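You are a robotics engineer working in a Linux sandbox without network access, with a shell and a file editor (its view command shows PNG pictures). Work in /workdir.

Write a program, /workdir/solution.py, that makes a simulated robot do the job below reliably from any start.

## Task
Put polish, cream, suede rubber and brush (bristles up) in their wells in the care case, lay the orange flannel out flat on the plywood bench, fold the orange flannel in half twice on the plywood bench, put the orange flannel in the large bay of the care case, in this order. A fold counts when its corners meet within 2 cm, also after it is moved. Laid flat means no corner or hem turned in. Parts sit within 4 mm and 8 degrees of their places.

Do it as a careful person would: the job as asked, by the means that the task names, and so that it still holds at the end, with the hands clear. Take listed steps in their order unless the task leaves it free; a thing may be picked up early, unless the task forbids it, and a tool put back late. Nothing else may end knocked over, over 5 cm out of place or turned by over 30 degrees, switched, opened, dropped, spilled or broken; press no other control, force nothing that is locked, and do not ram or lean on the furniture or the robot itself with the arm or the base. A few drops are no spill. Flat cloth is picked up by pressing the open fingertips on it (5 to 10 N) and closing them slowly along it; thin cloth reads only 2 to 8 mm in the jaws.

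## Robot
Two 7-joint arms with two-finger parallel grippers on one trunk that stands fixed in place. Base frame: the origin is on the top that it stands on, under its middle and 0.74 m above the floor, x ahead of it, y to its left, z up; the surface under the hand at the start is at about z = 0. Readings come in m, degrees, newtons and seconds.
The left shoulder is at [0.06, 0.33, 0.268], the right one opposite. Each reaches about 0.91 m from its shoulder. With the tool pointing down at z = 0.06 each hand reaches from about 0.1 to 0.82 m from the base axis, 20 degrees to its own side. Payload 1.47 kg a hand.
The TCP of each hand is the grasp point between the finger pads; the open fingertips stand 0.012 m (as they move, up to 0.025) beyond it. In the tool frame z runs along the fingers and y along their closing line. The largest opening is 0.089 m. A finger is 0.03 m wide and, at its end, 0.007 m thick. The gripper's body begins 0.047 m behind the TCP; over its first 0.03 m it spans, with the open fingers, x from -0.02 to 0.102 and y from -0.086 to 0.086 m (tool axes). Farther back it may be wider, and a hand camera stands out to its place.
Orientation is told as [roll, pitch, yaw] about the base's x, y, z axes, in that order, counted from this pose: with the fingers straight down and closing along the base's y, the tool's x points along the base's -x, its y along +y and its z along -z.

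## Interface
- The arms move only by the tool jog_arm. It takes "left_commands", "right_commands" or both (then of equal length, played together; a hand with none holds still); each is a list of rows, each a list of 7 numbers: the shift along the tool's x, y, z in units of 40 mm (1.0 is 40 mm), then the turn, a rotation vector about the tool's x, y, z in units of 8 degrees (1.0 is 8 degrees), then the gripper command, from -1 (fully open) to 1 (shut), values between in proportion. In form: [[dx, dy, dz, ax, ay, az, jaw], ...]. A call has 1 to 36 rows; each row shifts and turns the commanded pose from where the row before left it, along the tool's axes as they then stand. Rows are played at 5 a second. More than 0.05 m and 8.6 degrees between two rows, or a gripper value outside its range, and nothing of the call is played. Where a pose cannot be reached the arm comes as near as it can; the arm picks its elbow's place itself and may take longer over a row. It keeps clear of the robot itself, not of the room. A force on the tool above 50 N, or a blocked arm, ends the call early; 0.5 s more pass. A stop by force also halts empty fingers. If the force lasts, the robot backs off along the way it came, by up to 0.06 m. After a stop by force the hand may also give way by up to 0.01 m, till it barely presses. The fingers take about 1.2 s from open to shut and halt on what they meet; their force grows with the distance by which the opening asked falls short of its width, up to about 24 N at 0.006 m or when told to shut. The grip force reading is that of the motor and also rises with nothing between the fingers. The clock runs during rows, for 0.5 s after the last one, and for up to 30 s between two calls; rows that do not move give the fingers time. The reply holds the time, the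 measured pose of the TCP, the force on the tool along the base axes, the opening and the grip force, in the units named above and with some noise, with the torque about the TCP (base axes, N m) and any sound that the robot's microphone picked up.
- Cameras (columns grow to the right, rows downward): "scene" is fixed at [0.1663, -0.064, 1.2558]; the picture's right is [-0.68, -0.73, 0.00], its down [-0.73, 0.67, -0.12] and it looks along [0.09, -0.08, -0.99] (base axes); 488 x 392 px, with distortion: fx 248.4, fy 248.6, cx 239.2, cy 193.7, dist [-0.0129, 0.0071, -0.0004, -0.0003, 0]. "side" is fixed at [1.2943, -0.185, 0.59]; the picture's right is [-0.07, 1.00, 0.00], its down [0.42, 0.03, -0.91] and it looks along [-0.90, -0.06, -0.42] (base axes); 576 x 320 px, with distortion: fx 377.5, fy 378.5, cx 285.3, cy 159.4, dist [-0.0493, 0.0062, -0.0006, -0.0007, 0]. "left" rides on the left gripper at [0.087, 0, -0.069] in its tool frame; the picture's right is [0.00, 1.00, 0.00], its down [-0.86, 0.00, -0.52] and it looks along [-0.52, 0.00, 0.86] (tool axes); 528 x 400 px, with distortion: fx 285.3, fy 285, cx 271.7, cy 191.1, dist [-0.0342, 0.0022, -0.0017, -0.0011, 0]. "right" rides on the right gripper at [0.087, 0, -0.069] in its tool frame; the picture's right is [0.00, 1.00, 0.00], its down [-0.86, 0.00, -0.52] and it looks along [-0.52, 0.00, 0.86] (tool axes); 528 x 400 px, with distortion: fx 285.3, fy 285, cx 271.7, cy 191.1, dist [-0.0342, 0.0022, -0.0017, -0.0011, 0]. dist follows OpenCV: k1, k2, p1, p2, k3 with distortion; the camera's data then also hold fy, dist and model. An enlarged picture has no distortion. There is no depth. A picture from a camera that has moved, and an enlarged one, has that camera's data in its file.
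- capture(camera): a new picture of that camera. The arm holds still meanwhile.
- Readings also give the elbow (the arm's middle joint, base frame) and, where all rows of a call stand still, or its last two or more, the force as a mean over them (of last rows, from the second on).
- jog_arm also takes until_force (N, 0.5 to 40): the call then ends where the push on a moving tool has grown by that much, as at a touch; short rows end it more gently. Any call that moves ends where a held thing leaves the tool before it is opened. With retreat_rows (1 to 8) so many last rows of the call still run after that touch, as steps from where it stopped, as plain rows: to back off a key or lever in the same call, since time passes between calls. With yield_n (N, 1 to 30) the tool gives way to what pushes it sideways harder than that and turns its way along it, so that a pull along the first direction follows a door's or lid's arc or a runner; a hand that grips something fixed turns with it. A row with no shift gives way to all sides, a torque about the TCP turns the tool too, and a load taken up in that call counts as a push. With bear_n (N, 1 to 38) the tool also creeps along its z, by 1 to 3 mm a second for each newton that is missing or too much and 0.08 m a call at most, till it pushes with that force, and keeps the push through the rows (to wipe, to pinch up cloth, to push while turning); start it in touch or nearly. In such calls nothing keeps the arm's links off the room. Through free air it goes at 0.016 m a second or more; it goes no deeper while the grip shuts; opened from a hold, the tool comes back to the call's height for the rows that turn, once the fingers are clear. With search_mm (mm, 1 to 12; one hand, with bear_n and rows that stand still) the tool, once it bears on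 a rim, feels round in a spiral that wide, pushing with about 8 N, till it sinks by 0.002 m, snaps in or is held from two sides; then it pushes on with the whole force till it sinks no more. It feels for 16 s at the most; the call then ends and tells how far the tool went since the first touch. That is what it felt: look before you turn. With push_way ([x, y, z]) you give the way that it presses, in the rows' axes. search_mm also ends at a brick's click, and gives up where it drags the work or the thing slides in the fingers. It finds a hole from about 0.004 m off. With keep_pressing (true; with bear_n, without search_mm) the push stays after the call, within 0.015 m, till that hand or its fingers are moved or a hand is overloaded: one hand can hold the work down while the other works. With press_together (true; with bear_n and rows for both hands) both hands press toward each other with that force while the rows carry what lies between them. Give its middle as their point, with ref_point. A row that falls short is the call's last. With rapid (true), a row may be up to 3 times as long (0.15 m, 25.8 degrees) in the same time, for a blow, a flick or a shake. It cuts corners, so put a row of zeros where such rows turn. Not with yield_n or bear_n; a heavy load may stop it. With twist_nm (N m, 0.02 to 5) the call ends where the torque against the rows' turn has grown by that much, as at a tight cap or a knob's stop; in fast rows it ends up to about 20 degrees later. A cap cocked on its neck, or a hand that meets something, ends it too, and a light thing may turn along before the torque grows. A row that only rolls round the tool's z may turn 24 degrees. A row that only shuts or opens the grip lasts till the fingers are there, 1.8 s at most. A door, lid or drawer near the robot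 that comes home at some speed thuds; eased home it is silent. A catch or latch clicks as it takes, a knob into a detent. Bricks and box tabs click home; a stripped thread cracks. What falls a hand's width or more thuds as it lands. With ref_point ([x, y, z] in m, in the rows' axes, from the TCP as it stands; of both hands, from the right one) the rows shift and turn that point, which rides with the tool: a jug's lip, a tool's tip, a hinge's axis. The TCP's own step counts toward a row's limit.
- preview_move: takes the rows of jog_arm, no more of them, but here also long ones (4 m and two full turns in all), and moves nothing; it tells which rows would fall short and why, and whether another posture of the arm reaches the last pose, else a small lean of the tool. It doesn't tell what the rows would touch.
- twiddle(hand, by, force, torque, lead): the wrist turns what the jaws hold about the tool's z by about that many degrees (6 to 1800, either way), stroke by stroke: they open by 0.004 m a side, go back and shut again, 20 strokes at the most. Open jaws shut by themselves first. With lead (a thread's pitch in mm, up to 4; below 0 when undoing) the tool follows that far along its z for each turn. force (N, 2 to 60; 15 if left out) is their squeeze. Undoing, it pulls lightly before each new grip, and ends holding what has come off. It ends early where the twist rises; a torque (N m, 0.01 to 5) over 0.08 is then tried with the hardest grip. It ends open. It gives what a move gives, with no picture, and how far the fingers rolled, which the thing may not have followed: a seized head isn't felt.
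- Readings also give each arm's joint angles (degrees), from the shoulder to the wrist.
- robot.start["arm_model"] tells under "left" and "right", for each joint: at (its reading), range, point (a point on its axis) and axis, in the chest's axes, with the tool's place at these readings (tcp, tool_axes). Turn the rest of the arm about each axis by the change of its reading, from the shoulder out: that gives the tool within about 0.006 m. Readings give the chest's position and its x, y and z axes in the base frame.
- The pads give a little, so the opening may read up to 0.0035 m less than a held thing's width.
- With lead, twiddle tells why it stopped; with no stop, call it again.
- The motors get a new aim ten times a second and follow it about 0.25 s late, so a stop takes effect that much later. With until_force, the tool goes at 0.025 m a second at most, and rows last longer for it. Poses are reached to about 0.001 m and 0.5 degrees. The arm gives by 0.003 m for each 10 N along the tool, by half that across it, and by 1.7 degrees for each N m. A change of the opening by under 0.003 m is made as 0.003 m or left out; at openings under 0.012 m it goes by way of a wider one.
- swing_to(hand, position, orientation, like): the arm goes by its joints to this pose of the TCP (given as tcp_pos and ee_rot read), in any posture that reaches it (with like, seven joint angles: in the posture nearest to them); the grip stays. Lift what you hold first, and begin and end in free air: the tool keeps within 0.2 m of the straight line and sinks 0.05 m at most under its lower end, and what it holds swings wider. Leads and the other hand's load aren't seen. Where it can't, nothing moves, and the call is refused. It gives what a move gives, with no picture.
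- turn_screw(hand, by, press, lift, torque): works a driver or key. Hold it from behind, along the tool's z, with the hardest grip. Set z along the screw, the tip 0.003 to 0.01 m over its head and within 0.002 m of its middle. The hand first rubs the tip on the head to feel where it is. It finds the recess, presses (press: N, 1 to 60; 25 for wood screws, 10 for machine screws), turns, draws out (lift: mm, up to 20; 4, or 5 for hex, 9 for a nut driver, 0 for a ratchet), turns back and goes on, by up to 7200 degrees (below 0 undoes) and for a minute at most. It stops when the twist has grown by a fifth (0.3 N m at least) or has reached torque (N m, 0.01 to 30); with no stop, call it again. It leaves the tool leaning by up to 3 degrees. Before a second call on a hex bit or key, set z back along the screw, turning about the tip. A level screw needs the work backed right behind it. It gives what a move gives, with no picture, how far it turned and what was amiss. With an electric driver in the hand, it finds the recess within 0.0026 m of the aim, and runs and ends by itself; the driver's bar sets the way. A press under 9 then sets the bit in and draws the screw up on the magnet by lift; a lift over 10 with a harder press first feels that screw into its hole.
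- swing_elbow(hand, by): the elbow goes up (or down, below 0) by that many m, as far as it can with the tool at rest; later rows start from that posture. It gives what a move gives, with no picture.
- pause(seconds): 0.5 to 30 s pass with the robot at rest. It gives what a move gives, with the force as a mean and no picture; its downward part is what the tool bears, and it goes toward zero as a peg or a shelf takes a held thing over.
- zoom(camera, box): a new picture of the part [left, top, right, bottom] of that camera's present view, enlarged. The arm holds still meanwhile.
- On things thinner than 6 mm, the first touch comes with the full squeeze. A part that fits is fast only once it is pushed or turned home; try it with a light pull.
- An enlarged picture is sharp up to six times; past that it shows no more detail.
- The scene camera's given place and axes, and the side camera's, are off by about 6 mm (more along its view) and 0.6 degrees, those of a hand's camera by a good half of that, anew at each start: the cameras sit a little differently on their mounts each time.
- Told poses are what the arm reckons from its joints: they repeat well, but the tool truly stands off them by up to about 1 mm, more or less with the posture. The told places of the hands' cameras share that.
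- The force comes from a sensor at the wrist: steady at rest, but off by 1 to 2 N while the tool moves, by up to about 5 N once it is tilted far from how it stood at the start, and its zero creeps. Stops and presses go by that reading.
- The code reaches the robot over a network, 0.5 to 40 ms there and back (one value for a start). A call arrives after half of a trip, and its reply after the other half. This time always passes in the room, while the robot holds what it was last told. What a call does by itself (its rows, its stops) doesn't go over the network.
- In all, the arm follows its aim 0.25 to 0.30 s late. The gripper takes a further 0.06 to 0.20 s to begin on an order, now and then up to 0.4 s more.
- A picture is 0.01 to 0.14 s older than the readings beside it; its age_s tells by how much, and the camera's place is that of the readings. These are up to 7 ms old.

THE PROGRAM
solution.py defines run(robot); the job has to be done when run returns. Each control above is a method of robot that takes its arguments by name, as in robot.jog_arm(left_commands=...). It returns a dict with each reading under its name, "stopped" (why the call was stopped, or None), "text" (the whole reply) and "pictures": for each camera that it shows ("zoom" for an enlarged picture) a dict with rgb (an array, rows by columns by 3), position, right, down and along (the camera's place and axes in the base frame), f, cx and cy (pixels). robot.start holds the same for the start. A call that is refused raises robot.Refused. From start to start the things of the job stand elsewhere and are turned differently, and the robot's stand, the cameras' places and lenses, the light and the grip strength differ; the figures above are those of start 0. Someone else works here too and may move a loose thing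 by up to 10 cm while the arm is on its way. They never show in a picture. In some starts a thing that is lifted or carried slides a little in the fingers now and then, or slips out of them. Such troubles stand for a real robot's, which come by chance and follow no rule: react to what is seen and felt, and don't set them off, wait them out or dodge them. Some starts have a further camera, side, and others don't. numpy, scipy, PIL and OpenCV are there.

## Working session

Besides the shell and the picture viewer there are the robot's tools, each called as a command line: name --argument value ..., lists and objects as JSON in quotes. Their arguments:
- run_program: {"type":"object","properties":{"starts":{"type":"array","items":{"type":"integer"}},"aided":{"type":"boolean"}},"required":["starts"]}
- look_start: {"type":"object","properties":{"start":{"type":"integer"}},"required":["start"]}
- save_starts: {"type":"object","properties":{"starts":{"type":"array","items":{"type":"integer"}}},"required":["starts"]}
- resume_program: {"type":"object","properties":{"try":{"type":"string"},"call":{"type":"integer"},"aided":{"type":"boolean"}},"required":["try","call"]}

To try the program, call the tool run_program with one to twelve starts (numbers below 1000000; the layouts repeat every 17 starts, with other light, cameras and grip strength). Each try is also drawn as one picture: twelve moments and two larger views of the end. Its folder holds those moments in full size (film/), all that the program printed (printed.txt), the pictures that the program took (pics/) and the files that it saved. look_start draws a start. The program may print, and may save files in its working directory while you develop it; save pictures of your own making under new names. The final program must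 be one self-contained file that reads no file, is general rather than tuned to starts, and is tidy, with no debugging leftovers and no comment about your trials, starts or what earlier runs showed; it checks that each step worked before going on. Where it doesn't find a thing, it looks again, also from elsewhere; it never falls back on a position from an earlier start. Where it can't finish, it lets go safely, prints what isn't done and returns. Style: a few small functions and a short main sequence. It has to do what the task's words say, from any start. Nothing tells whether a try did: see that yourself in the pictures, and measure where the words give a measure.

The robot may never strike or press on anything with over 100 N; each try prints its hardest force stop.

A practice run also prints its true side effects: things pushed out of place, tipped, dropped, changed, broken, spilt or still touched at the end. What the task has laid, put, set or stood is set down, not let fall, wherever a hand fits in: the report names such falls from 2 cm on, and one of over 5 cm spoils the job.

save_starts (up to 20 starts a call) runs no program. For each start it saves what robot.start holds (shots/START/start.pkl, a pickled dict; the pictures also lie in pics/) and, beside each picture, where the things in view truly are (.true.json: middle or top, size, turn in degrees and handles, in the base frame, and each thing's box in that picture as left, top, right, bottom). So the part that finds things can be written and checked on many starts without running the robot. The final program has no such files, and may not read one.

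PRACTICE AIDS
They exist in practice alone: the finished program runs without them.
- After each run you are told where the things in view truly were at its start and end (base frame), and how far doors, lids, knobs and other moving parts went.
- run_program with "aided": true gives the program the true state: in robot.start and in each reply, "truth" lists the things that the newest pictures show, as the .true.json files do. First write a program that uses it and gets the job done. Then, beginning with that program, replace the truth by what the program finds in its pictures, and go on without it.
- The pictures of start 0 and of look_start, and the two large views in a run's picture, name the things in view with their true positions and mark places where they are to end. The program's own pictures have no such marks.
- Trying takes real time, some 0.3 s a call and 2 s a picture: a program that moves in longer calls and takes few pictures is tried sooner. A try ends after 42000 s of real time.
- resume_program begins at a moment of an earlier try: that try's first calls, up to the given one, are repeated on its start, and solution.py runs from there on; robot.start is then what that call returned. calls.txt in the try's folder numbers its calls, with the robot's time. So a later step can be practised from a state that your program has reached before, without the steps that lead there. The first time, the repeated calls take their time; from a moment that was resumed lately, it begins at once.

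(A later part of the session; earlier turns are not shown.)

```bash
cd /workdir; cat src/p2.py src/p3.py
```

```text
# ---------------------------------------------------------------- cameras

EYE = np.array([0.087, 0, -0.069])
EYE_AXES = np.array([[0, -0.857, -0.515], [1, 0, 0], [0, -0.515, 0.857]])


def remounted(picture, error):
    """The picture with its camera shifted (m) and turned (degrees) along its own axes."""
    frame = np.c_[picture["right"], picture["down"], picture["along"]]
    right, down, along = (frame @ turn(error[3:])).T
    return dict(picture, position=picture["position"] + frame @ error[:3], right=right, down=down, along=along)


def lens(picture):
    matrix = [[picture["f"], 0, picture["cx"]], [0, picture.get("fy", picture["f"]), picture["cy"]], [0, 0, 1]]
    return np.array(matrix, float), np.array(picture.get("dist", np.zeros(5)), float)


def project(picture, points):
    matrix, (k1, k2, p1, p2, k3) = lens(picture)
    offset = points - picture["position"]
    depth = np.maximum(offset @ picture["along"], 1e-3)
    x, y = offset @ picture["right"] / depth, offset @ picture["down"] / depth
    r = np.minimum(x * x + y * y, 2.5)
    bent = [x * k + 2 * p1 * x * y + p2 * (r + 2 * x * x), y * k + p1 * (r + 2 * y * y) + 2 * p2 * x * y]
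    return np.stack(bent, -1) * np.diag(matrix)[:2] + matrix[:2, 2]


def on_plane(picture, pixels, z):
    """Where the rays through these pixels meet the level plane at height z."""
    pixels = np.asarray(pixels, float)
    flat = cv2.undistortPoints(pixels.reshape(-1, 1, 2), *lens(picture)).reshape(pixels.shape)
    rays = flat[..., :1] * picture["right"] + flat[..., 1:] * picture["down"] + picture["along"]
    return picture["position"] + rays * (z - picture["position"][2]) / np.minimum(rays[..., 2:], -1e-3)


def colours(picture, blur=1.2):
    """Per pixel: log(red/green), log(green/blue) and log(green), less the camera's colour cast."""
    logs = np.log(cv2.GaussianBlur(picture["rgb"].astype("f4"), (0, 0), blur) + 4)
    red, green, blue = np.moveaxis(logs, -1, 0)
    return np.stack([red - green, green - blue, green]) - picture["cast"][:, None, None].astype("f4")


def from_above(picture, middle, half, pitch):
    """The picture as a map of the level square round `middle`, and each map pixel's place."""
    steps = np.arange(-half, half, pitch)
    places = middle + np.dstack([*np.meshgrid(steps, steps), np.zeros((len(steps),) * 2)])
    pixels = project(picture, places).astype("f4")
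    return dict(picture, rgb=cv2.remap(picture["rgb"], pixels, None, cv2.INTER_LINEAR)), places


def blobs(mask, least=30):
    """The mask's connected pieces, largest first."""
    labels, count = ndimage.label(mask)
    sizes = np.bincount(labels.ravel(), minlength=count + 1)[1:]
    return [labels == i + 1 for i in np.argsort(-sizes)[:8] if sizes[i] >= least]


def border(mask):
    """The outer edge of a mask's largest piece as an index, in order round it."""
    contours, _ = cv2.findContours(mask.astype("u1"), cv2.RETR_EXTERNAL, cv2.CHAIN_APPROX_NONE)
    return tuple(max(contours, key=len)[:, 0, ::-1].T)


def rectangle(points):
    """The rectangle that best fits an outline: (x, y, yaw of the long side) and its two sides."""
    def misfit(box):
        local = (points[:, :2] * 1000 - box[:2]) @ turn(box[2] * UP)[:2, :2]
        return (np.abs(local) - box[3:] / 2).max(1)

    centre, size, yaw = cv2.minAreaRect(points[:, :2].astype("f4") * 1000)
    x, y, yaw, *size = least_squares(misfit, np.r_[centre, yaw, size], loss="cauchy").x
    return np.array([x / 1000, y / 1000, wrap(yaw + 90 * (size[0] < size[1]), 180)]), np.sort(size)[::-1] / 1000


def view_pose(at, yaw, height, slant):
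    """The camera looks at a point from this height, `slant` degrees off the vertical."""
    p = pose([0, 0, 0], yaw, OPEN, 20 - slant, yaw + 180)
    sight = heading(yaw) * np.tan(np.radians(slant)) - UP
    return shifted(p, at - sight * height - axes(p) @ EYE)


def views(arms, at, height, half=None, hands=SIDE, slants=(-28, -15, 15, 28)):
    """Yields pictures of a point from one handy place after another, each well apart from the last."""
    options = [(hand, view_pose(at, yaw, height, slant))
               for hand in hands for yaw in wrist_yaws(hand, 0, 20) for slant in slants]
    options = [(min(0.04, room({**PARK, hand: p})), hand, p) for hand, p in options]
    options = [option for option in options if option[0] > 0]
    while options:
        _, hand, p = max(options, key=lambda o: o[0] - 0.02 * norm((o[2] - arms.at[o[1]])[:3])
                         - 0.00005 * norm((o[2] - arms.at[o[1]])[3:6]))
        if arms.travel({hand: p}):
            yield arms.picture(hand, at if half else None, half)
        eye = p[:3] + axes(p) @ EYE
        options = [o for o in options if norm(o[2][:3] + axes(o[2]) @ EYE - eye) > 0.45 * height]


# ---------------------------------------------------------------- the case

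BOARD_TOP, CASE_FLOOR, INSERT_TOP = 0.012, 0.017, 0.027
INSERT_COLOUR = np.array([-0.26, 0.08])
INSERT_SIZE = np.array([0.196, 0.138])
# Places in the case's own frame: from the insert's middle, y away from the large bay.
WELLS = {"polish": [0.060, -0.032], "cream": [0.060, 0.034], "rubber": [-0.0705, 0], "brush": [-0.008, 0]}
BAY = [0, -0.173]
SEARCH_SPOTS = np.array([[.36, -.1, 0], [.2, 0, 0], [.3, -.3, 0], [.35, .2, 0], [.2, -.15, 0], [.48, -.2, 0],
                         [.35, -.48, 0], [.4, .36, 0], [.1, .12, 0], [.1, -.14, 0]])


def in_case(case, xy, z):
    """A point of the case, which is given as (x, y, yaw), in the base frame."""
    return [case[0], case[1], z] + turn(case[2] * UP) @ [xy[0], xy[1], 0]


def insert_in(picture, middle, half=0.15, pitch=0.0005):
    """The largest green patch round a point: its mask, and the map's colours and places."""
    plan, places = from_above(picture, np.r_[middle[:2], INSERT_TOP], half, pitch)
    rg, gb, _ = colour = colours(plan)
    green = blobs(ndimage.binary_opening((rg < -0.09) & (gb > -0.08) & (gb < 0.3), iterations=2), 0.003 / pitch**2)
    return green[0] if green else np.zeros(rg.shape, bool), colour, places


def wells_in(picture, case):
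    """The pixel of each empty well's middle, at half its depth."""
    green, colour, places = insert_in(picture, case)
    floors = blobs(ndimage.binary_fill_holes(green) & (colour[0] > 0.03), 3000)
    middles = [places[floor].mean(0) for floor in floors]
    return {name: project(picture, middle) for name, xy in WELLS.items() for middle in middles
            if norm(middle - in_case(case, xy, INSERT_TOP)) < 0.012}


def case_near(arms, guess, hands):
    """Measures the case's (x, y, yaw) from straight above its insert; None if it is not there."""
    for _ in range(3):
        picture = next(views(arms, np.r_[guess[:2], INSERT_TOP], 0.26, 0.13, hands, slants=(0,)), None)
        green, _, places = insert_in(picture, guess) if picture else (np.zeros(1), 0, 0)
        if not green.any():
            return None
        case, size = rectangle(places[border(green)])
        if norm(case[:2] - guess[:2]) < 0.02 and np.abs(size - INSERT_SIZE).max() < 0.012:
            return case
        guess = case
    return None


def find_case(arms, guess=None, hands=SIDE):
    case = None if guess is None else case_near(arms, guess, hands)
    for spot in SEARCH_SPOTS:
        if case is not None:
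            return case
        for picture in itertools.islice(views(arms, spot, 0.3), 1):
            green, _, places = insert_in(picture, spot, 0.3, 0.002)
            case = case_near(arms, places[green].mean(0), hands) if green.any() else None
    raise Unfinished("the care case was not found")


def mount_error(sightings):
    """The camera's error on its mount that makes its sightings of the wells agree, or None."""
    depth = (CASE_FLOOR + INSERT_TOP) / 2

    def misfit(error):
        places = [np.array([on_plane(remounted(picture, error), wells[name], depth)
                            for picture, wells in sightings if name in wells]) for name in WELLS]
        spread = np.concatenate([seen - seen.mean(0) for seen in places if len(seen)])
        return np.r_[spread.ravel() / 0.0003, error[:3] / 0.003, error[3:] / 0.3]

    if min(len(wells) for _, wells in sightings) < 3:
        return None
    fit = least_squares(misfit, np.zeros(6), x_scale=[0.001] * 3 + [0.1] * 3)
    return fit.x if np.abs(fit.fun).max() < 5 else None


def calibrate(arms, hand, case):
    """Learns a hand camera's colour cast and mounting error from views of the empty wells."""
    for _ in range(3):
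        middle, sightings = np.r_[case[:2], INSERT_TOP], []
        for yaw, height, slant, aside in ((30, 0.24, 18, 0.05), (110, 0.2, 0, 0), (205, 0.24, 12, 0.05)):
            aim = middle + aside * heading((yaw + 90) * SIDE[hand])
            arms.travel({hand: view_pose(aim, yaw * SIDE[hand], height, slant)})
            picture = arms.picture(hand, middle, 0.15)
            sightings.append((picture, wells_in(picture, case)))
        error = mount_error(sightings)
        if error is not None:
            green, colour, _ = insert_in(picture, case)
            arms.cast[hand] = np.r_[np.median(colour[:2, green], 1) - INSERT_COLOUR, 0]
            arms.mount[hand] = error
            return
        case = find_case(arms, case)
    raise Unfinished("the empty wells were not found")


# ---------------------------------------------------------------- seeing the parts

SIZES = {"polish": np.array([0.054, 0.054, 0.025]), "cream": np.array([0.040, 0.040, 0.042]),
         "rubber": np.array([0.050, 0.032, 0.024]), "brush": np.array([0.114, 0.034, 0.032])}
LIDS = {"polish": (0.0255, 0.0, 0.012), "cream": (0.020, 0.0115, 0.0115)}  # radius, least and most depth seen
BLOCKS = {"rubber": ([0, 0, 0], [0.0430, 0.0250, 0.0185]), "brush": ([0, 0, 0.0105], [0.0973, 0.0224, 0.008])}
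ROUNDING = 0.003  # of the blocks' edges
STANCES = {"polish": [[0, 0, 0]], "cream": [[0, 0, 0], [0, 90, 0]],
           "rubber": [[0, 0, 0], [90, 0, 0], [0, 90, 0]], "brush": [[0, 0, 0]]}
CORNERS = np.array(list(itertools.product((-0.5, 0.5), repeat=3)))
RING = heading(np.arange(0, 360, 7.5))
COMPASS = RING[::2, :2]


def part_mask(name, picture):
    """Pixels of the polish's and the cream's lid, the rubber's lit faces or the brush's bristles."""
    rg, gb, light = colours(picture)
    light = light - np.median(light)
    mask = {"polish": (rg - 2 * gb > 0.13) & (rg > 0.15),
            "cream": (rg + gb < -0.3) & (gb < -0.15),
            "rubber": (np.abs(rg) < 0.08) & (np.abs(gb) < 0.045) & (light > -0.1),
            "brush": (light < -0.35) & (np.abs(rg - 0.06) < 0.17) & (np.abs(gb - 0.04) < 0.15)}[name]
    millimetre = picture["f"] * 0.001 / picture["position"][2]
    close, clear = {"polish": (1, 2), "cream": (1, 1), "rubber": (1, 5), "brush": (3, 6)}[name]
    for operation, size in ((cv2.MORPH_CLOSE, close), (cv2.MORPH_OPEN, clear)):
        disc = cv2.getStructuringElement(cv2.MORPH_ELLIPSE, (int(size * millimetre) | 1,) * 2)
        mask = cv2.morphologyEx(mask.astype("u1"), operation, disc)
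    return mask > 0


def outlines(name, picture):
    """(pixel hull, rough place) of each patch in the picture that may be this part."""
    found, length = [], SIZES[name].max()
    patches = blobs(part_mask(name, picture), 40)
    hulls = [cv2.convexHull(np.argwhere(patch)[:, ::-1].astype("f4"))[:, 0] for patch in patches]
    places = [on_plane(picture, hull, 0.035) for hull in hulls]
    for own in places:
        near = [i for i, other in enumerate(places) if other is own or name in LIDS
                and norm(other[:, None] - own).max() < 1.2 * length]
        hull = np.concatenate([hulls[i] for i in near])
        centre, size, _ = cv2.minAreaRect(on_plane(picture, hull, 0.035)[:, :2].astype("f4"))
        inside = (hull > 1).all() and (hull < np.array(picture["rgb"].shape[1::-1]) - 2).all()
        if inside and 0.6 * length < max(size) < 1.4 * length and 0.007 < min(size) < 1.9 * SIZES[name][1]:
            found.append((hull, np.r_[centre, 0.03]))
    return found


def model_points(name, middle, frame, eye):
    """Points that the part's patch surely covers, and points that it surely lies within."""
    if name in BLOCKS:
        offset, size = BLOCKS[name]
        points = middle + (offset + CORNERS * size) @ frame.T
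        return points[np.argsort(points[:, 2])[4 * (name == "rubber"):]], points
    radius, least, most = LIDS[name]
    top, spokes = middle + frame[:, 2] * SIZES[name][2] / 2, RING @ frame.T
    rim = top + radius * spokes
    facing = spokes @ (eye - top) > radius
    seen = np.r_[rim[facing | ((eye - top) @ frame[:, 2] > 0)], rim[facing] - least * frame[:, 2]]
    return (seen if len(seen) else rim), np.r_[rim, rim - most * frame[:, 2]]


def outline_misfit(name, middle, frame, sightings):
    """How far (mm), in each direction of each picture, the patch's edge is from the model's."""
    misfits = []
    for picture, hull in sightings:
        least, most = [(project(picture, points) @ COMPASS.T).max(0)
                       for points in model_points(name, middle, frame, picture["position"])]
        pixel = (middle - picture["position"]) @ picture["along"] / picture["f"]
        edge = (hull @ COMPASS.T).max(0) - ROUNDING * (name in BLOCKS) / pixel
        off = 1000 * pixel * (edge - 0.9 * np.clip(edge, least, np.maximum(least, most)) - 0.1 * least)
        misfits.append(off - 0.7 * np.clip(np.median(off), -1, 1))
    return np.concatenate(misfits)


def fit_pose(name, middle, frame, sightings, free=slice(6)):
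    """Refines a pose over the chosen ones of x, y, yaw, z, roll and pitch: (middle, frame, mean misfit)."""
    def moved(values):
        change = np.zeros(6)
        change[free] = values
        return middle + change[[0, 1, 3]] / 1000, turn(change[[4, 5, 2]]) @ frame

    def misfit(values):
        return np.r_[outline_misfit(name, *moved(values), sightings), 0.002 * values]

    fit = least_squares(misfit, np.zeros(6)[free], loss="soft_l1", f_scale=0.4, max_nfev=25, ftol=1e-3)
    return (*moved(fit.x), np.abs(fit.fun).mean())


def tilt(axis):
    return np.degrees(np.arccos(np.clip(axis[2], -1, 1)))


def fit_part(name, near, sightings):
    """The part's best pose in any stance, set level on the surface under it where that fits as well."""
    yaws = range(0, 360, 60) if name == "cream" else range(0, 180, 60)
    frames = [turn(yaw * UP) @ turn(stance) for stance in STANCES[name]
              for yaw in (yaws if name in BLOCKS or any(stance) else [0])]
    middle, frame, misfit = min((fit_pose(name, near, frame, sightings) for frame in frames), key=lambda f: f[2])
    standing = np.argmax(np.abs(frame[2]))
    if name in LIDS and standing < 2:
        return middle, frame, misfit
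    axis = frame[:, standing] * np.sign(frame[2, standing])
    level = turn(unit(np.cross(axis, UP)) * tilt(axis)) @ frame
    heights = np.array([0, BOARD_TOP, CASE_FLOOR, INSERT_TOP]) + SIZES[name][standing] / 2
    height = heights[np.argmin(np.abs(heights - middle[2]))]
    flat = fit_pose(name, np.r_[middle[:2], height], level, sightings, slice(3))
    close = tilt(axis) < 6 and abs(height - middle[2]) < 0.004
    return flat if close or flat[2] < misfit + (0.25 if name == "polish" else 0.1) else (middle, frame, misfit)


def outline_near(name, picture, place, within):
    found = [(norm((rough - place)[:2]), i, hull, rough) for i, (hull, rough) in enumerate(outlines(name, picture))]
    return min(found)[2:] if found and min(found)[0] < within else None


def measure_part(arms, name, place):
    """The part's middle and axes from three close views; None if it is not near that place."""
    for _ in range(2):
        sightings, misses = [], 0
        for picture in views(arms, place, 0.2, 0.105):
            found = outline_near(name, picture, place, 0.11)
            misses += not found
            if found:
                sightings.append((picture, found[0]))
                rough = found[1]
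            if len(sightings) == 3 or misses == 2 + len(sightings):
                break
        if len(sightings) < 2:
            return None
        middle, frame, misfit = fit_part(name, rough, sightings)
        if misfit < 1.2 and 0 < middle[2] < 0.08:
            return middle, frame
        place = rough
    return None


def find_part(arms, name, guess):
    """Measures a part where it was last seen, or else looks for it all over the bench."""
    found, tried = measure_part(arms, name, guess) if guess is not None else None, []
    spots = SEARCH_SPOTS[np.argsort(norm(SEARCH_SPOTS - ([0.2, -0.1, 0] if guess is None else guess)))]
    for spot in np.r_[spots, spots[:4]]:
        for picture in itertools.islice(views(arms, spot, 0.3), 0 if found else 1):
            for _, place in outlines(name, picture):
                if not found and norm(place - spot) < 0.25 and sum(norm(place - old) < 0.03 for old in tried) < 2:
                    tried.append(place)
                    found = measure_part(arms, name, place)
    if not found:
        raise Unfinished(f"the {name} was not found")
    return found
```

```bash
cd /workdir; cat src/p4.py dev/dbg.py dev/x3.py
```

```text
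# ---------------------------------------------------------------- packing the parts

GRIP_HEIGHTS = {"polish": 0.0155, "cream": 0.024, "rubber": 0.0135, "brush": 0.0115}  # of the fingertips
CARRY_HEIGHT = 0.068  # of a carried part's underside
BOARD = [-0.055, -0.1, 0.34, 0.38, BOARD_TOP]  # blocks in the case's frame: middle, size, top
CASE_BLOCKS = [BOARD, [0, 0, 0.2, 0.14, INSERT_TOP], [0, -0.1, 0.21, 0.35, CASE_FLOOR],
               *([x, -0.1, 0.007, 0.35, 0.042] for x in (-0.1015, 0.1015)),
               *([0, y, 0.21, 0.007, 0.042] for y in (-0.2715, -0.0725, 0.0715))]


def solids(case, parts):
    """(middle, axes, size, is round) of all that a finger must not hit."""
    blocks = [(in_case(case, (x, y), 0), turn(case[2] * UP), np.array([long, wide, 2 * top]), False)
              for x, y, long, wide, top in CASE_BLOCKS]
    return blocks + [(middle, frame, SIZES[name], name in LIDS) for name, (middle, frame) in parts.items()]


def clearance(p, things):
    """The least distance of the fingers and the gripper's body from these solids and the bench."""
    end, half = tip_length(p[6]), p[6] / 2
    fingers = [[x, side * (half + thick), end - back] for x in np.linspace(-0.015, 0.015, 5) for side in (-1, 1)
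               for thick, back in ((0, 0), (0.007, 0), (0.007, 0.008), (0.015, 0.01), (0.016, 0.02), (0.02, 0.035))]
    body = list(itertools.product((-0.02, 0.04, 0.1), (-0.02, 0.02), [-0.047])) + [(0, -.07, -.04), (0, .07, -.04)]
    points = p[:3] + np.r_[fingers, body] @ axes(p).T
    least = points[:, 2].min()
    for middle, frame, size, is_round in things:
        local = np.abs((points - middle) @ frame)
        if is_round:
            local[:, :2] = np.c_[norm(local[:, :2]), np.zeros(len(local))]
        beyond = local - size / 2
        least = min(least, (norm(np.maximum(beyond, 0)) + np.minimum(beyond.max(1), 0)).min())
    return least


def grips(name, middle, frame):
    """Yields (TCP, tool axes, width, the part's axes with z to be turned up, lean) of each usable grip."""
    frames = [frame] + [frame @ turn([180, 0, 0])] * (name == "rubber")
    for frame in (f for f in frames if tilt(f[:, 2]) < 125):
        top, size = frame[:, 2], SIZES[name]
        lying = tilt(top) > 50
        if name in BLOCKS:
            lines = [(frame[:, i], size[i]) for i in (0, 1) if size[i] < 0.07 and abs(frame[2, i]) < 0.6]
        else:
            lines = [(line, size[0]) for line in ([unit(np.cross(top, UP))] if lying else RING[:24:3] @ frame.T)]
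        for (line, width), sign in itertools.product(lines, (1, -1)):
            for lean in (38, 45, 52) if lying else (0, -14, 14, -26, 26):
                hinge = line * np.sign(line @ np.cross(top, UP)) if lying else line
                along = turn(hinge * lean) @ -top
                if lying:
                    tip = middle + along * min(0.003, 0.7 * size.min() - 0.02)
                else:
                    edge = np.cross(line, along)
                    tip = middle + top * (GRIP_HEIGHTS[name] - size[2] / 2) + 0.01 * edge * np.sign(edge @ top) * abs(lean / 26) ** 0.5
                tool = np.c_[np.cross(sign * line, along), sign * line, along]
                yield tip - along * tip_length(width), tool, width, frame, 0 if lying else abs(lean)


def reaches(hand, tcp, tool, jaw, things):
    """Yields (merit, pose) for each winding of the wrist that has room for this place of the tool."""
    p = pose_of(tcp, tool, jaw, 0)
    free = clearance(p, things)
    for yaw in wrist_yaws(hand, p[3], 360) if free > -0.006 else []:
        p = np.r_[p[:3], yaw, p[4:]]
        margin = min(room({**PARK, hand: q}) for q in (p, shifted(p, -0.07 * tool[:, 2])))
        if margin > 0:
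            yield min(margin, 0.025) + 5 * min(free, 0.004) + 10 * min(free, 0), p


def plan_carry(name, part, targets, things):
    """The best (hand, pose at the grip, pose at the release, width) to bring a part to one of the targets."""
    options = [(merit - 0.0004 * lean, hand, p, width, frame) for tcp, tool, width, frame, lean in grips(name, *part)
               for hand in SIDE for merit, p in reaches(hand, tcp, tool, width + 0.016, things)]
    plans = []
    for merit, hand, p, width, frame in sorted(options, key=lambda option: -option[0]):
        for place, yaw in targets:
            carry = turn(yaw * UP) @ frame.T
            plans += [(merit + more - 0.00002 * abs(q[3] - p[3]), hand, p, q, width) for more, q in
                      reaches(hand, place + carry @ (p[:3] - part[0]), carry @ axes(p), width + 0.005, things)]
        if plans and max(plan[0] for plan in plans) > merit + 0.035 or len(plans) > 200:
            break
    if not plans:
        raise Unfinished(f"no hand has room to move the {name}")
    return max(plans, key=lambda plan: plan[0])[1:]


def back_off(arms, hand, jaw):
    """Opens the jaws to this width and draws the hand back along its fingers."""
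    arms.move({hand: with_jaw(arms.at[hand], jaw)}, rest=1)
    arms.move({hand: shifted(arms.at[hand], -0.04 * axes(arms.at[hand])[:, 2])}, step=0.015)


def pick(arms, name, part, hand, grip, width):
    """Grips the part if a last look still shows it in its place."""
    along = axes(grip)[:, 2]
    if not arms.travel({hand: with_jaw(shifted(grip, -0.07 * along), OPEN)}):
        return False
    picture = arms.picture(hand)
    found = outline_near(name, picture, part[0], 0.05)
    if not found or np.abs(outline_misfit(name, *part, [(picture, found[0])])).mean() > 2.5:
        return False
    arms.move({hand: shifted(grip, -0.035 * along)}, step=0.015, rest=2)
    if arms.move({hand: grip}, step=0.01, until_force=6) or norm((arms.at[hand] - grip)[:3]) < 0.003:
        arms.move({hand: with_jaw(arms.at[hand], 0)}, rest=2)
        if abs(arms.width(hand) - width) < 0.007:
            return True
    back_off(arms, hand, grip[6])
    return False


def set_down(arms, name, hand, release, width, into_well):
    """Carries the gripped part low to its place, lowers it till it stands and lets go."""
    shut = with_jaw(release, 0)
    above = shifted(shut, 0.015 * UP)
    if arms.travel({hand: above}, release[2] - CASE_FLOOR + CARRY_HEIGHT):
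        arms.move({hand: above})
        arms.move({hand: shifted(shut, -0.003 * UP)}, step=0.003, until_force=4)
        if into_well and arms.at[hand][2] > release[2] + 0.0055:
            arms.feel(hand, 8, 5)
    elif arms.width(hand) > 0.01:
        arms.move({hand: np.r_[arms.at[hand][:2], release[2] - CASE_FLOOR, arms.at[hand][3:]]}, until_force=4)
    back_off(arms, hand, max(arms.width(hand), width) + 0.006)


def is_seated(name, part, case):
    middle, frame = part
    off = middle - in_case(case, WELLS[name], CASE_FLOOR + SIZES[name][2] / 2)
    askew = abs(wrap(bearing(frame[:, 0]) - case[2] - 90, 180)) if name in BLOCKS else 0
    return norm(off[:2]) < 0.0035 and abs(off[2]) < 0.004 and abs(frame[2, 2]) > 0.995 and askew < 6


def pack(arms, name, parts, case):
    """Seats a part in its well, first standing it up in the large bay if need be. Returns the case's place."""
    hands = SIDE
    for _ in range(10):
        part = parts[name] = find_part(arms, name, parts[name][0])
        near_well = norm((part[0] - in_case(case, WELLS[name], 0))[:2]) < 0.02
        if near_well and is_seated(name, part, case):
            return case
        case = find_case(arms, case, hands)
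        if is_seated(name, part, case):
            return case
        level, height = abs(part[1][2, 2]) > 0.995, CASE_FLOOR + SIZES[name][2] / 2
        if level:
            yaws = case[2] + (np.array([90, 270]) if name in BLOCKS else np.arange(0, 360, 15))
            targets = [(in_case(case, WELLS[name], height), yaw) for yaw in yaws]
        else:
            targets = [(in_case(case, np.add(BAY, [-0.02, 0.02]), height), yaw) for yaw in range(0, 360, 30)]
        things = solids(case, {other: place for other, place in parts.items() if other != name})
        hand, grip, release, width = plan_carry(name, part, targets, things)
        if pick(arms, name, part, hand, grip, width):
            set_down(arms, name, hand, release, width, level)
            parts[name] = targets[0][0], part[1]
    raise Unfinished(f"the {name} is not in its well")


def pack_parts(arms):
    """Finds the case and the parts and seats them in the task's order. Returns the case's place."""
    case = find_case(arms)
    for hand in SIDE:
        calibrate(arms, hand, case)
    parts = {name: find_part(arms, name, None) for name in reversed(WELLS)}
    for name in WELLS:
        case = pack(arms, name, parts, case)
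    return case


import builtins, pickle
np.set_printoptions(precision=4, suppress=True, linewidth=200)
_log=open('log.txt','w')
def log(*a): builtins.print(*a,file=_log,flush=True)
TRUTH={}
class Spy:
    def __init__(s,r):
        s.r=r; s.start=r.start; s.Refused=r.Refused; s.clock=0; TRUTH.update({t['name']:t for t in r.start.get('truth',[])})
    def __getattr__(s,n):
        def f(**kw):
            o=getattr(s.r,n)(**kw); TRUTH.update({t['name']:t for t in o.get('truth',[])}); s.clock=o.get('clock',s.clock)
            if o.get('stopped') and 'until_force' not in kw: log('  STOP t',s.clock,o['stopped'][:200])
            return o
        return f
_move=Arms.move
def _m(s,way,*a,**kw):
    ok=_move(s,way,*a,**kw)
    for h,w in way.items():
        e=s.at[h]-np.atleast_2d(w)[-1]
        if ok and 'bear_n' not in kw and (norm(e[:3])>0.004 or norm(e[3:6])>2.5): log('  SHORT t',s.last['clock'],h,np.atleast_2d(w)[-1],e,s.last[h+'_joint angles'],s.last[h+'_ft_force'],s.last['text'][:200].split('clock')[0])
    return ok
Arms.move=_m
def traced(name,fmt):
    f=globals()[name]
    def g(*a,**k):
        r=f(*a,**k)
        try: log(name,'t=%.0f'%(ARMS[0].last['clock']),fmt(r,*a))
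        except Exception as e: log(name,'fmt error',repr(e))
        return r
    globals()[name]=g
ARMS=[]
_init=Arms.__init__
def _i(s,r): _init(s,Spy(r)); ARMS.append(s)
Arms.__init__=_i
TN={'polish':'red polish tin','cream':'blue cream jar','rubber':'grey suede rubber','brush':'shoe brush'}
def terr(n,m):
    t=TRUTH.get(TN[n]); return ((m-t['centre'])*1e3).round(1).tolist()+[t['tilt']] if t else None
_feel=Arms.feel
def _f(s,h,*a): z=s.at[h].copy(); _feel(s,h,*a); log('  feel',((s.at[h]-z)[:3]*1e3).round(1),s.last['text'][:160].split('clock')[0].strip())
Arms.feel=_f
traced('measure_part',lambda r,a,n,p:(n,r and (r[0].round(3).tolist(),round(tilt(r[1][:,2])),terr(n,r[0]))))
traced('plan_carry',lambda r,n,part,tg,th:'%s %s %s free %.1f %.1f'%(r[0],r[1][:6].round(2).tolist(),r[2][3:6].round(0),1e3*clearance(r[1],th),1e3*clearance(r[2],th)))
traced('pick',lambda r,a,n,p,h,g,w:(r,a.width(h)))
_bo=back_off
def back_off(arms,hand,jaw): log('  release at',arms.at[hand][:3],arms.force(hand),arms.width(hand)); _bo(arms,hand,jaw)
def run(robot):
    arms=Arms(robot)
    try: case=pack_parts(arms); arms.travel({}); log('DONE',case)
    except Unfinished as e: log('UNFINISHED',e)
```

```bash
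cd /workdir; cat src/p[1-4].py dev/dbg.py dev/x3.py > solution.py; python -c "import ast;ast.parse(open('solution.py').read())"; cat dev/lib1.py dev/e4.py dev/cl.py
```

```text
import numpy as np, cv2, pickle, json
from scipy.spatial.transform import Rotation as Rot
np.set_printoptions(precision=4, suppress=True, linewidth=200)
DOWN = np.diag([-1.0, 1.0, -1.0])
OPEN = 0.0887
SIDE = {'left': 1, 'right': -1}
def unit(v): v=np.asarray(v,float); return v/np.linalg.norm(v)
def heading(a): a=np.radians(a); return np.array([np.cos(a),np.sin(a),0.])
def bearing(v): return np.degrees(np.arctan2(v[1],v[0]))
def wrap(a,period=360): return (a+period/2)%period-period/2
def tip_out(w): return np.interp(w,[0,.018,.036,.053,.071,OPEN],[.0248,.0256,.0249,.0226,.0189,.0124])
def axes(p): return (Rot.from_rotvec([p[4],p[5],0],degrees=True)*Rot.from_euler('z',p[3],degrees=True)).as_matrix()@DOWN
def pose(xyz,yaw,w=OPEN,lean=0,toward=0):
    """lean: fingers point off the vertical by so many degrees, toward that bearing."""
    t=lean*heading(toward-90)
    return np.array([*xyz,yaw,t[0],t[1],w],float)
def to_pose(xyz,R,w,near):
    z=R[:,2]; ax=np.cross([0,0,-1.],z); s=np.linalg.norm(ax)
    t=ax/s*np.degrees(np.arctan2(s,-z[2])) if s>1e-9 else np.zeros(3)
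    M=Rot.from_rotvec(-t,degrees=True).as_matrix()@R@DOWN
    return np.array([*xyz,near+wrap(bearing(M[:,0])-near),t[0],t[1],w])
class Bot:
    def __init__(s, robot):
        s.r = robot; s.last = robot.start; s.cmd={}
        for h in SIDE:
            j=s.last[h+'_joint angles']; p=s.last[h+'_tcp_pos']
            az=bearing([p[0]-.06,p[1]-.33*SIDE[h]])
            w=s.last[h+'_grip_width']
            s.cmd[h]=np.array([0,0,0,az+SIDE[h]*(180+j[6]),0,0,w if w>0.007 else 0]); s.cmd[h]=s.measured(h)
    def measured(s,h):
        R=Rot.from_euler('xyz',s.last[h+'_ee_rot'],degrees=True).as_matrix()@DOWN
        return to_pose(s.last[h+'_tcp_pos'],R,s.cmd[h][6],s.cmd[h][3])
    def rows(s,way,step=0.04,turn=8.0,rest=0):
        n=len(next(iter(way.values()))); cur={h:s.cmd[h] for h in way}; path={h:[cur[h]] for h in way}
        for i in range(n):
            k=1
            for h in way:
                d=way[h][i]-cur[h]
                k=max(k,int(np.ceil(max(np.linalg.norm(d[:3])/step,np.linalg.norm(d[3:6])/turn)-1e-6)))
            for h in way:
                path[h]+=list(np.linspace(cur[h],way[h][i],k+1)[1:]); cur[h]=way[h][i]
        out={}
        for h in way:
            P=path[h]+[path[h][-1]]*rest; out[h]=[]
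            for a,b in zip(P,P[1:]):
                A=axes(a)
                out[h].append([float(v) for v in (*(A.T@(b[:3]-a[:3])/.04),*(Rot.from_matrix(A.T@axes(b)).as_rotvec(degrees=True)/8),np.clip(1-2*b[6]/OPEN,-1,1))])
        return out
    def move(s,way,step=0.04,rest=0,turn=8.0,**kw):
        way={h:np.atleast_2d(np.array(w,float)) for h,w in way.items()}
        rows=s.rows(way,step,turn,rest); n=len(next(iter(rows.values())))
        for i in range(0,n,36):
            s.last=s.r.jog_arm(**{h+'_commands':r[i:i+36] for h,r in rows.items()},**kw)
            if s.last['stopped']: break
        ok=not s.last['stopped']
        if not ok and 'until_force' not in kw: print('STOP',s.last['stopped'])
        for h in way:
            if ok: s.cmd[h]=way[h][-1].copy()
        for k in range(3):
            if ok and not kw and any(np.linalg.norm((s.measured(h)-s.cmd[h])[:3])>0.004 for h in way):
                print('lag',[(s.measured(h)-s.cmd[h])[:3] for h in way]); s.last=s.r.pause(seconds=0.5)
        for h in way:
            m=s.measured(h); e=m-s.cmd[h]; m[6]=way[h][-1][6]
            F=np.array(s.last[h+'_ft_force']); press=F[2] if F[2]>2.5 else 0
            m[2]-=press*0.0003
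            far=np.linalg.norm(e[:3])>0.005 or np.linalg.norm(e[3:6])>2.5
            if far and ok and not kw: print('SHORT',h,e,s.last['text'][:300].split('clock')[0])
            if far or not ok: s.cmd[h]=m
            elif kw or np.linalg.norm((m-s.cmd[h])[:3])>0.0015: s.cmd[h][:3]=m[:3]
        return ok
    def show(s,h,tag=''):
        r=s.last; print(tag,h,'t',r['clock'],'pose',s.measured(h)[:6],'F',r[h+'_ft_force'],'w',r[h+'_grip_width'],r[h+'_gripper_force'],'J',r[h+'_joint angles'])
    def shot(s,cam,box=None):
        r=s.r.capture(camera=cam) if box is None else s.r.zoom(camera=cam,box=[int(v) for v in box])
        s.truth={t['name']:t for t in r.get('truth',[])}
        return r['pictures'][cam if box is None else 'zoom']
def cam_pose(at,yaw,height,tilt=20):
    """tool pose with the fingers leaning back so that the camera looks down on `at`."""
    p=pose([0,0,0],yaw,OPEN,tilt,yaw+180); R=axes(p)
    look=R@unit([-np.sin(np.radians(20)),0,np.cos(np.radians(20))])
    cam=np.array([at[0],at[1],0])+look*height/look[2]
    p[:3]=cam-R@[0.087,0,-0.069]; return p
import builtins
_log=open('log.txt','w')
def print(*a): builtins.print(*a,file=_log,flush=True)
FILM=[]
def film(b,tag,cam='side',box=(340,60,576,250)):
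    p=b.shot(cam,box); t=b.truth.get('orange flannel',{})
    im=p['rgb'].copy(); cv2.putText(im,tag,(3,30),0,0.7,(255,255,255),2); cv2.imwrite('f%02d.jpg'%len(FILM),im[...,::-1]); FILM.append(tag)
    print(tag,t.get('own_corners'),t.get('lies_open'),{k:v for k,v in t.items() if k not in('name','centre','corners','own_corners','lies_open')})
    return np.array(t['own_corners']) if t else None
def tip(xyz,yaw,w,lean=0,toward=0):
    """pose whose lowest fingertip edge stands at xyz"""
    p=pose(xyz,yaw,w,lean,toward); R=axes(p); p[:3]-=R[:,2]*tip_out(w)
    p[:3]+=R[:,0]*np.clip(R[2,0]*0.06,-0.011,0.011); return p
def up(p,dz): q=np.array(p); q[2]+=dz; return q
def shut(p,w=0): q=np.array(p); q[6]=w; return q
def pinch(b,at,force=7):
    """at: hand -> pose with the tips on the bench"""
    b.move({h:up(p,0.012) for h,p in at.items()},step=0.02)
    b.move({h:up(p,0.003) for h,p in at.items()},step=0.005)
    w=max(p[6] for p in at.values()); n=int(np.ceil((w-0.009)/0.007))
    way={h:[b.cmd[h]]*3+[shut(b.cmd[h],w) for w in np.linspace(p[6],0.009,n+1)[1:]]+[shut(b.cmd[h])]*3 for h,p in at.items()}
    b.move(way,bear_n=force)
    for h in at: b.show(h,'pinched')
L=0.255
def run(robot):
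    b=Bot(robot); T={t['name']:t for t in robot.start['truth']}
    case=np.array(T['wooden care case']['centre']); C=np.array(T['orange flannel']['own_corners']); C[:,2]=0
    a,c=C[2],C[3]; e=unit(a-c); n=np.cross(e,[0,0,1.]); br=bearing(e)%360
    if n@(np.array(T['orange flannel']['centre'])-a)<0: n=-n
    mid=np.array(T['orange flannel']['centre'])*[1,1,0]
    w=0.04
    A=tip(a+unit(mid-a)*0.022,br,w); B=tip(c+unit(mid-c)*0.022,br-360,w)
    b.move({'left':pose([0.35,0.2,0.15],br,w),'right':pose([0.42,-0.15,0.15],br-360,w)})
    b.move({'left':up(A,0.07),'right':up(B,0.07)}); b.show('left'); b.show('right')
    r=robot.preview_move(left_commands=[[0,-4,0,0,0,0,0]]); print(r)
    pinch(b,{'left':A,'right':B})
    film(b,'pinch')
    ym=case[1]+0.36; xf=case[0]+0.11
    def both(x,z,d,lean=0): return {'left':tip([x,ym+d/2,z],90,0,lean,180),'right':tip([x,ym-d/2,z],-270,0,lean,180)}
    b.move({h:up(b.cmd[h],0.05) for h in SIDE},step=0.02)
    b.move(both(0.36,0.30,0.19,20),step=0.02,turn=5,rest=3); film(b,'up'); b.show('left'); b.show('right')
    for d in (0.20,0.21,0.22,0.23):
        b.move(both(0.36,0.30,d,20),rest=3); print(d,b.last['left_ft_force'],b.last['right_ft_force'],b.last['left_grip_width'],b.last['right_grip_width'])
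        if abs(b.last['left_ft_force'][1]-b.last['right_ft_force'][1])>4: break
    film(b,'taut')
    b.move(both(0.22,0.27,d,40),step=0.02,rest=3); film(b,'back'); b.show('left'); b.show('right')
    b.move(both(0.31,0.17,d,40),step=0.02); film(b,'lay1')
    b.move(both(xf-0.08,0.04,d,30),step=0.02); film(b,'lay2')
    b.move(both(xf-0.015,0.012,d,20),step=0.02); film(b,'lay3')
    b.move({h:shut(b.cmd[h],0.04) for h in SIDE},rest=3); film(b,'open')
    b.move({h:up(b.cmd[h],0.1) for h in SIDE},step=0.02)
    b.move({'left':cam_pose([xf-0.13,ym],180,0.40),'right':pose([0.42,-0.2,0.2],-200)},rest=2); b.show('left'); film(b,'top','left',(110,0,434,245))
L=0.28
HOME={'left':pose([0.40,0.24,0.16],180,0.04),'right':pose([0.42,-0.18,0.16],-180,0.04)}
def lay_path(case,fwd,span,yaw):
    ym=case[1]+0.345; far=case[0]+0.14
    if fwd: prof=[(0.33,0.33,15),(far-0.34,0.29,35),(far-0.26,0.235,35),(far-0.13,0.08,25),(far-0.07,0.03,10),(far-0.03,0.004,0)]
    else: prof=[(0.42,0.33,0),(far+0.05,0.27,-25),(far-0.02,0.2,-25),(far-0.15,0.08,-10),(far-0.21,0.03,0),(far-0.245,0.004,0)]
    return {h:[tip([x,ym+SIDE[h]*span/2,z],yaw[h],0,l,180) for x,z,l in prof] for h in yaw}
def lay_plan(b,pts,ins,w,case):
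    best=None
    for order in ((0,1),(1,0)):
        P=dict(zip(SIDE,[pts[i] for i in order])); N=dict(zip(SIDE,[ins[i] for i in order]))
        turn=wrap(90-bearing(P['left']-P['right'])); opts={}
        fwd=abs(wrap(bearing(ins[0]+ins[1])+turn))>90
        for h in SIDE:
            opts[h]=[]
            for y in yaws(h,bearing(N[h])+90):
                ye=y+turn+wrap((180 if fwd else 0)-bearing(N[h])-turn)
                for lean in (0,10,-10,20,-20):
                    a=tip(P[h],y,w,lean,y); e=lay_path(case,fwd,0.22,{h:ye})[h]
                    way=[up(a,0.05),a,up(a,0.05),e[0],e[1]]
                    m=path_room({h:way},2)
                    if m>-0.005: opts[h].append((way,abs(lean)*0.0005))
        for (l,cl),(r,cr) in itertools.product(opts['left'],opts['right']):
            m=min(0.02,path_room({'left':l,'right':r},2))-cl-cr
            if best is None or m>best[0]: best=(m,l,r,fwd)
    return best
def lay(b,pts,ins,case,w=0.03,tag=''):
    m,l,r,fwd=lay_plan(b,pts,ins,w,case); print('plan',m,fwd,l[1],r[1],l[3][3],r[3][3])
    yaw={'left':l[3][3],'right':r[3][3]}
    b.move({'left':HOME['left']+[0,0,0,l[0][3]-180,0,0,0],'right':HOME['right']+[0,0,0,r[0][3]+180,0,0,0]})
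    b.move({'left':l[0],'right':r[0]})
    pinch(b,{'left':l[1],'right':r[1]})
    d=min(0.22,np.linalg.norm(pts[0]-pts[1]))
    b.move({'left':[shut(l[2]),lay_path(case,fwd,d,yaw)['left'][0]],'right':[shut(r[2]),lay_path(case,fwd,d,yaw)['right'][0]]},step=0.025,turn=6,rest=3)
    f0=b.last['left_ft_force'][1]-b.last['right_ft_force'][1]
    for d in np.arange(0.2,0.262,0.005):
        b.move({h:p[0] for h,p in lay_path(case,fwd,d,yaw).items()},rest=1); f=(b.last['left_ft_force'][1]-b.last['right_ft_force'][1]-f0)/2
        print('span %.3f %.1f'%(d,f),b.last['left_grip_width'],b.last['right_grip_width'])
        if f<-1.5: break
    d-=0.003
    film(b,tag+'taut','scene',sbox(b,[0.36,0.19,0.2])); path=lay_path(case,fwd,d,yaw)
    b.move({h:p[1] for h,p in path.items()},step=0.025,rest=3); film(b,tag+'back','scene',sbox(b,[0.36,0.19,0.1]))
    b.move({h:p[2:] for h,p in path.items()},step=0.025)
    s=np.array([1 if fwd else -1,0,0,0,0,0,0])
    b.move({h:[b.cmd[h]]*2+[shut(b.cmd[h]+s*x/2,x) for x in (0.008,0.016,0.024,0.032,0.032)] for h in SIDE},bear_n=4); film(b,tag+'open','scene',sbox(b,[0.4,0.19,0.0]))
    b.move({h:up(b.cmd[h],0.08) for h in SIDE},step=0.02)
    return top(b,case,tag)
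def sbox(b,at,half=0.25):
    p=b.r.start['pictures']['scene'] if 'scene' in b.r.start['pictures'] else b.shot('scene')
    d=np.array(at)-p['position']; z=d@p['along']; u=p['f']*(d@p['right'])/z+p['cx']; v=p['f']*(d@p['down'])/z+p['cy']; r=p['f']*half/z
    return [max(0,u-r*1.25),max(0,v-r),min(487,u+r*1.25),min(391,v+r)]
def top(b,case,tag):
    b.move({'left':cam_pose([0.40,case[1]+0.34],180,0.38,10),'right':HOME['right']},rest=2)
    return film(b,tag+'top','left',(100,0,444,260))
```

run_program --starts '[0,1,6,12]' --aided true

```text
start 0: the program ran to its end; ended at 272 s after 179 calls; force stops 0; side effects: none; picture: runs/012_start0/film.png
truly, at the start (base frame, m): red polish tin middle [0.272, -0.315, 0.025], turned 90.0 degrees; blue cream jar middle [0.285, 0.074, 0.02], turned -176.0 degrees; shoe brush middle [0.247, -0.17, 0.028], turned 169.0 degrees; grey suede rubber middle [0.292, -0.058, 0.024], turned -130.0 degrees; orange flannel middle [0.347, 0.228, 0.019], its own corners [[0.432, 0.246, 0.001], [0.34, 0.307, 0.001], [0.243, 0.209, 0.011], [0.421, 0.149, 0.005]], 28% lying open; plywood bench top [0.202, -0.21, 0.0], turned 90.0 degrees; large bay of the care case top [0.442, -0.233, 0.017], turned 90.0 degrees; wooden care case middle [0.442, -0.16, 0.027], turned 90.0 degrees; care kit board middle [0.387, -0.16, 0.006], turned 90.0 degrees
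truly, at the end (base frame, m): red polish tin middle [0.502, -0.092, 0.03], turned 98.0 degrees; blue cream jar middle [0.285, 0.074, 0.02], turned -176.0 degrees; shoe brush middle [0.247, -0.17, 0.028], turned 169.0 degrees; grey suede rubber middle [0.292, -0.058, 0.024], turned -130.0 degrees; orange flannel middle [0.347, 0.228, 0.019], its own corners [[0.432, 0.246, 0.001], [0.34, 0.307, 0.001], [0.243, 0.209, 0.011], [0.421, 0.149, 0.005]], 28% lying open; plywood bench top [0.202, -0.21, 0.0], turned 90.0 degrees; large bay of the care case top [0.442, -0.233, 0.017], turned 90.0 degrees; wooden care case middle [0.442, -0.16, 0.027], turned 90.0 degrees; care kit board middle [0.387, -0.16, 0.006], turned 90.0 degrees; jack leaflet middle [0.112, 0.228, -0.232], turned 180.0 degrees
truly, parts that move: near waist margin turns from 0 (shut) to 80 (open) degrees: 75.9 at the start, 75.9 to 75.9 on the way, 75.9 at the end; far heel margin turns from 0 (shut) to 80 (open) degrees: 74.5 at the start, 74.5 to 74.5 on the way, 74.5 at the end; near ball margin turns from 0 (shut) to 80 (open) degrees: 77.9 at the start, 77.9 to 77.9 on the way, 77.9 at the end; far waist margin turns from 0 (shut) to 80 (open) degrees: 74.1 at the start, 74.1 to 74.1 on the way, 74.1 at the end; far ball margin turns from 0 (shut) to 80 (open) degrees: 76.6 at the start, 76.6 to 76.6 on the way, 76.6 at the end

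start 1: the program ran to its end; ended at 213 s after 111 calls; force stops 0; side effects: none; picture: runs/012_start1/film.png
truly, at the start (base frame, m): red polish tin middle [0.222, -0.365, 0.025], turned 90.0 degrees; blue cream jar middle [0.134, -0.107, 0.021], turned 119.0 degrees; shoe brush middle [0.153, -0.213, 0.026], turned 161.0 degrees; grey suede rubber middle [0.153, 0.005, 0.012], turned 36.0 degrees; orange flannel middle [0.257, 0.154, 0.018], its own corners [[0.348, 0.184, 0.013], [0.241, 0.222, 0.001], [0.165, 0.089, 0.001], [0.339, 0.09, 0.002]], 26% lying open; plywood bench top [0.152, -0.26, 0.0], turned 90.0 degrees; large bay of the care case top [0.392, -0.282, 0.017], turned 90.0 degrees; wooden care case middle [0.392, -0.21, 0.027], turned 90.0 degrees; care kit board middle [0.337, -0.21, 0.006], turned 90.0 degrees
truly, at the end (base frame, m): red polish tin middle [0.222, -0.365, 0.025], turned 90.0 degrees; blue cream jar middle [0.134, -0.107, 0.021], turned 119.0 degrees; shoe brush middle [0.153, -0.213, 0.026], turned 161.0 degrees; grey suede rubber middle [0.153, 0.005, 0.012], turned 36.0 degrees; orange flannel middle [0.257, 0.154, 0.018], its own corners [[0.348, 0.184, 0.013], [0.241, 0.222, 0.001], [0.165, 0.089, 0.001], [0.339, 0.09, 0.002]], 26% lying open; plywood bench top [0.152, -0.26, 0.0], turned 90.0 degrees; large bay of the care case top [0.392, -0.282, 0.017], turned 90.0 degrees; wooden care case middle [0.392, -0.21, 0.027], turned 90.0 degrees; care kit board middle [0.337, -0.21, 0.006], turned 90.0 degrees
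truly, parts that move: near heel margin turns from 0 (shut) to 80 (open) degrees: 77.1 at the start, 77.1 to 77.1 on the way, 77.1 at the end; near waist margin turns from 0 (shut) to 80 (open) degrees: 75.9 at the start, 75.9 to 75.9 on the way, 75.9 at the end; far heel margin turns from 0 (shut) to 80 (open) degrees: 74.5 at the start, 74.5 to 74.5 on the way, 74.5 at the end; near ball margin turns from 0 (shut) to 80 (open) degrees: 77.9 at the start, 77.9 to 77.9 on the way, 77.9 at the end; far waist margin turns from 0 (shut) to 80 (open) degrees: 74.1 at the start, 74.1 to 74.1 on the way, 74.1 at the end; far ball margin turns from 0 (shut) to 80 (open) degrees: 76.6 at the start, 76.6 to 76.6 on the way, 76.6 at the end

start 6: the program ran to its end; ended at 612 s after 376 calls; force stops 0; side effects: none; picture: runs/012_start6/film.png
truly, at the start (base frame, m): red polish tin middle [0.222, -0.315, 0.025], turned 90.0 degrees; blue cream jar middle [0.138, 0.018, 0.021], turned 156.0 degrees; shoe brush middle [0.222, -0.195, 0.028], turned 90.0 degrees; grey suede rubber middle [0.138, -0.055, 0.016], turned -90.0 degrees; orange flannel middle [0.274, 0.186, 0.016], its own corners [[0.365, 0.192, 0.001], [0.273, 0.252, 0.002], [0.18, 0.205, 0.01], [0.352, 0.089, 0.003]], 30% lying open; plywood bench top [0.152, -0.21, 0.0], turned 90.0 degrees; large bay of the care case top [0.392, -0.232, 0.017], turned 90.0 degrees; wooden care case middle [0.392, -0.16, 0.027], turned 90.0 degrees; care kit board middle [0.337, -0.16, 0.006], turned 90.0 degrees
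truly, at the end (base frame, m): red polish tin middle [0.452, -0.091, 0.03], turned 79.0 degrees; blue cream jar middle [0.452, -0.027, 0.038], turned 169.0 degrees; shoe brush middle [0.373, -0.213, 0.033], turned 90.0 degrees; grey suede rubber middle [0.323, -0.061, 0.029], turned -90.0 degrees; orange flannel middle [0.274, 0.186, 0.016], its own corners [[0.365, 0.192, 0.001], [0.273, 0.252, 0.002], [0.18, 0.205, 0.01], [0.352, 0.089, 0.003]], 30% lying open; plywood bench top [0.152, -0.21, 0.0], turned 90.0 degrees; large bay of the care case top [0.392, -0.233, 0.017], turned 90.0 degrees; care kit board middle [0.337, -0.16, 0.006], turned 90.0 degrees; wooden care case middle [0.392, -0.16, 0.027], turned 90.0 degrees

start 12: the program ran to its end; ended at 280 s after 155 calls; force stops 0; side effects: none; picture: runs/012_start12/film.png
truly, at the start (base frame, m): red polish tin middle [0.222, -0.315, 0.025], turned 90.0 degrees; blue cream jar middle [0.147, -0.031, 0.026], turned 64.0 degrees; shoe brush middle [0.199, -0.164, 0.028], turned 166.0 degrees; grey suede rubber middle [0.141, 0.04, 0.012], turned 168.0 degrees; orange flannel middle [0.282, 0.147, 0.019], its own corners [[0.37, 0.157, 0.001], [0.267, 0.213, 0.002], [0.181, 0.149, 0.003], [0.359, 0.062, 0.004]], 29% lying open; plywood bench top [0.152, -0.21, 0.0], turned 90.0 degrees; large bay of the care case top [0.392, -0.232, 0.017], turned 90.0 degrees; wooden care case middle [0.392, -0.16, 0.027], turned 90.0 degrees; care kit board middle [0.337, -0.16, 0.006], turned 90.0 degrees
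truly, at the end (base frame, m): red polish tin middle [0.452, -0.093, 0.03], turned 81.0 degrees; blue cream jar middle [0.382, -0.206, 0.038], turned 51.0 degrees; shoe brush middle [0.199, -0.164, 0.028], turned 166.0 degrees; grey suede rubber middle [0.141, 0.04, 0.012], turned 168.0 degrees; orange flannel middle [0.282, 0.147, 0.019], its own corners [[0.37, 0.157, 0.001], [0.267, 0.213, 0.002], [0.181, 0.149, 0.003], [0.359, 0.062, 0.004]], 29% lying open; plywood bench top [0.152, -0.21, 0.0], turned 90.0 degrees; large bay of the care case top [0.392, -0.233, 0.017], turned 90.0 degrees; wooden care case middle [0.392, -0.16, 0.027], turned 90.0 degrees; care kit board middle [0.337, -0.16, 0.006], turned 90.0 degrees; near heel margin middle [0.166, 0.673, 0.186], turned to 77.1 degrees (shut 0.0, open 80.0); near waist margin middle [0.17, 0.726, 0.186], turned to 75.9 degrees (shut 0.0, open 80.0); far heel margin middle [0.108, 0.673, 0.186], turned to 74.5 degrees (shut 0.0, open 80.0); near ball margin middle [0.176, 0.779, 0.187], turned to 77.9 degrees (shut 0.0, open 80.0); far waist margin middle [0.104, 0.726, 0.186], turned to 74.1 degrees (shut 0.0, open 80.0); far ball margin middle [0.1, 0.779, 0.186], turned to 76.6 degrees (shut 0.0, open 80.0)
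truly, parts that move: near heel margin turns from 0 (shut) to 80 (open) degrees: 77.1 at the start, 77.1 to 77.1 on the way, 77.1 at the end; near waist margin turns from 0 (shut) to 80 (open) degrees: 75.9 at the start, 75.9 to 75.9 on the way, 75.9 at the end; far heel margin turns from 0 (shut) to 80 (open) degrees: 74.5 at the start, 74.5 to 74.5 on the way, 74.5 at the end; near ball margin turns from 0 (shut) to 80 (open) degrees: 77.9 at the start, 77.9 to 77.9 on the way, 77.9 at the end; far waist margin turns from 0 (shut) to 80 (open) degrees: 74.1 at the start, 74.1 to 74.1 on the way, 74.1 at the end; far ball margin turns from 0 (shut) to 80 (open) degrees: 76.6 at the start, 76.6 to 76.6 on the way, 76.6 at the end
```

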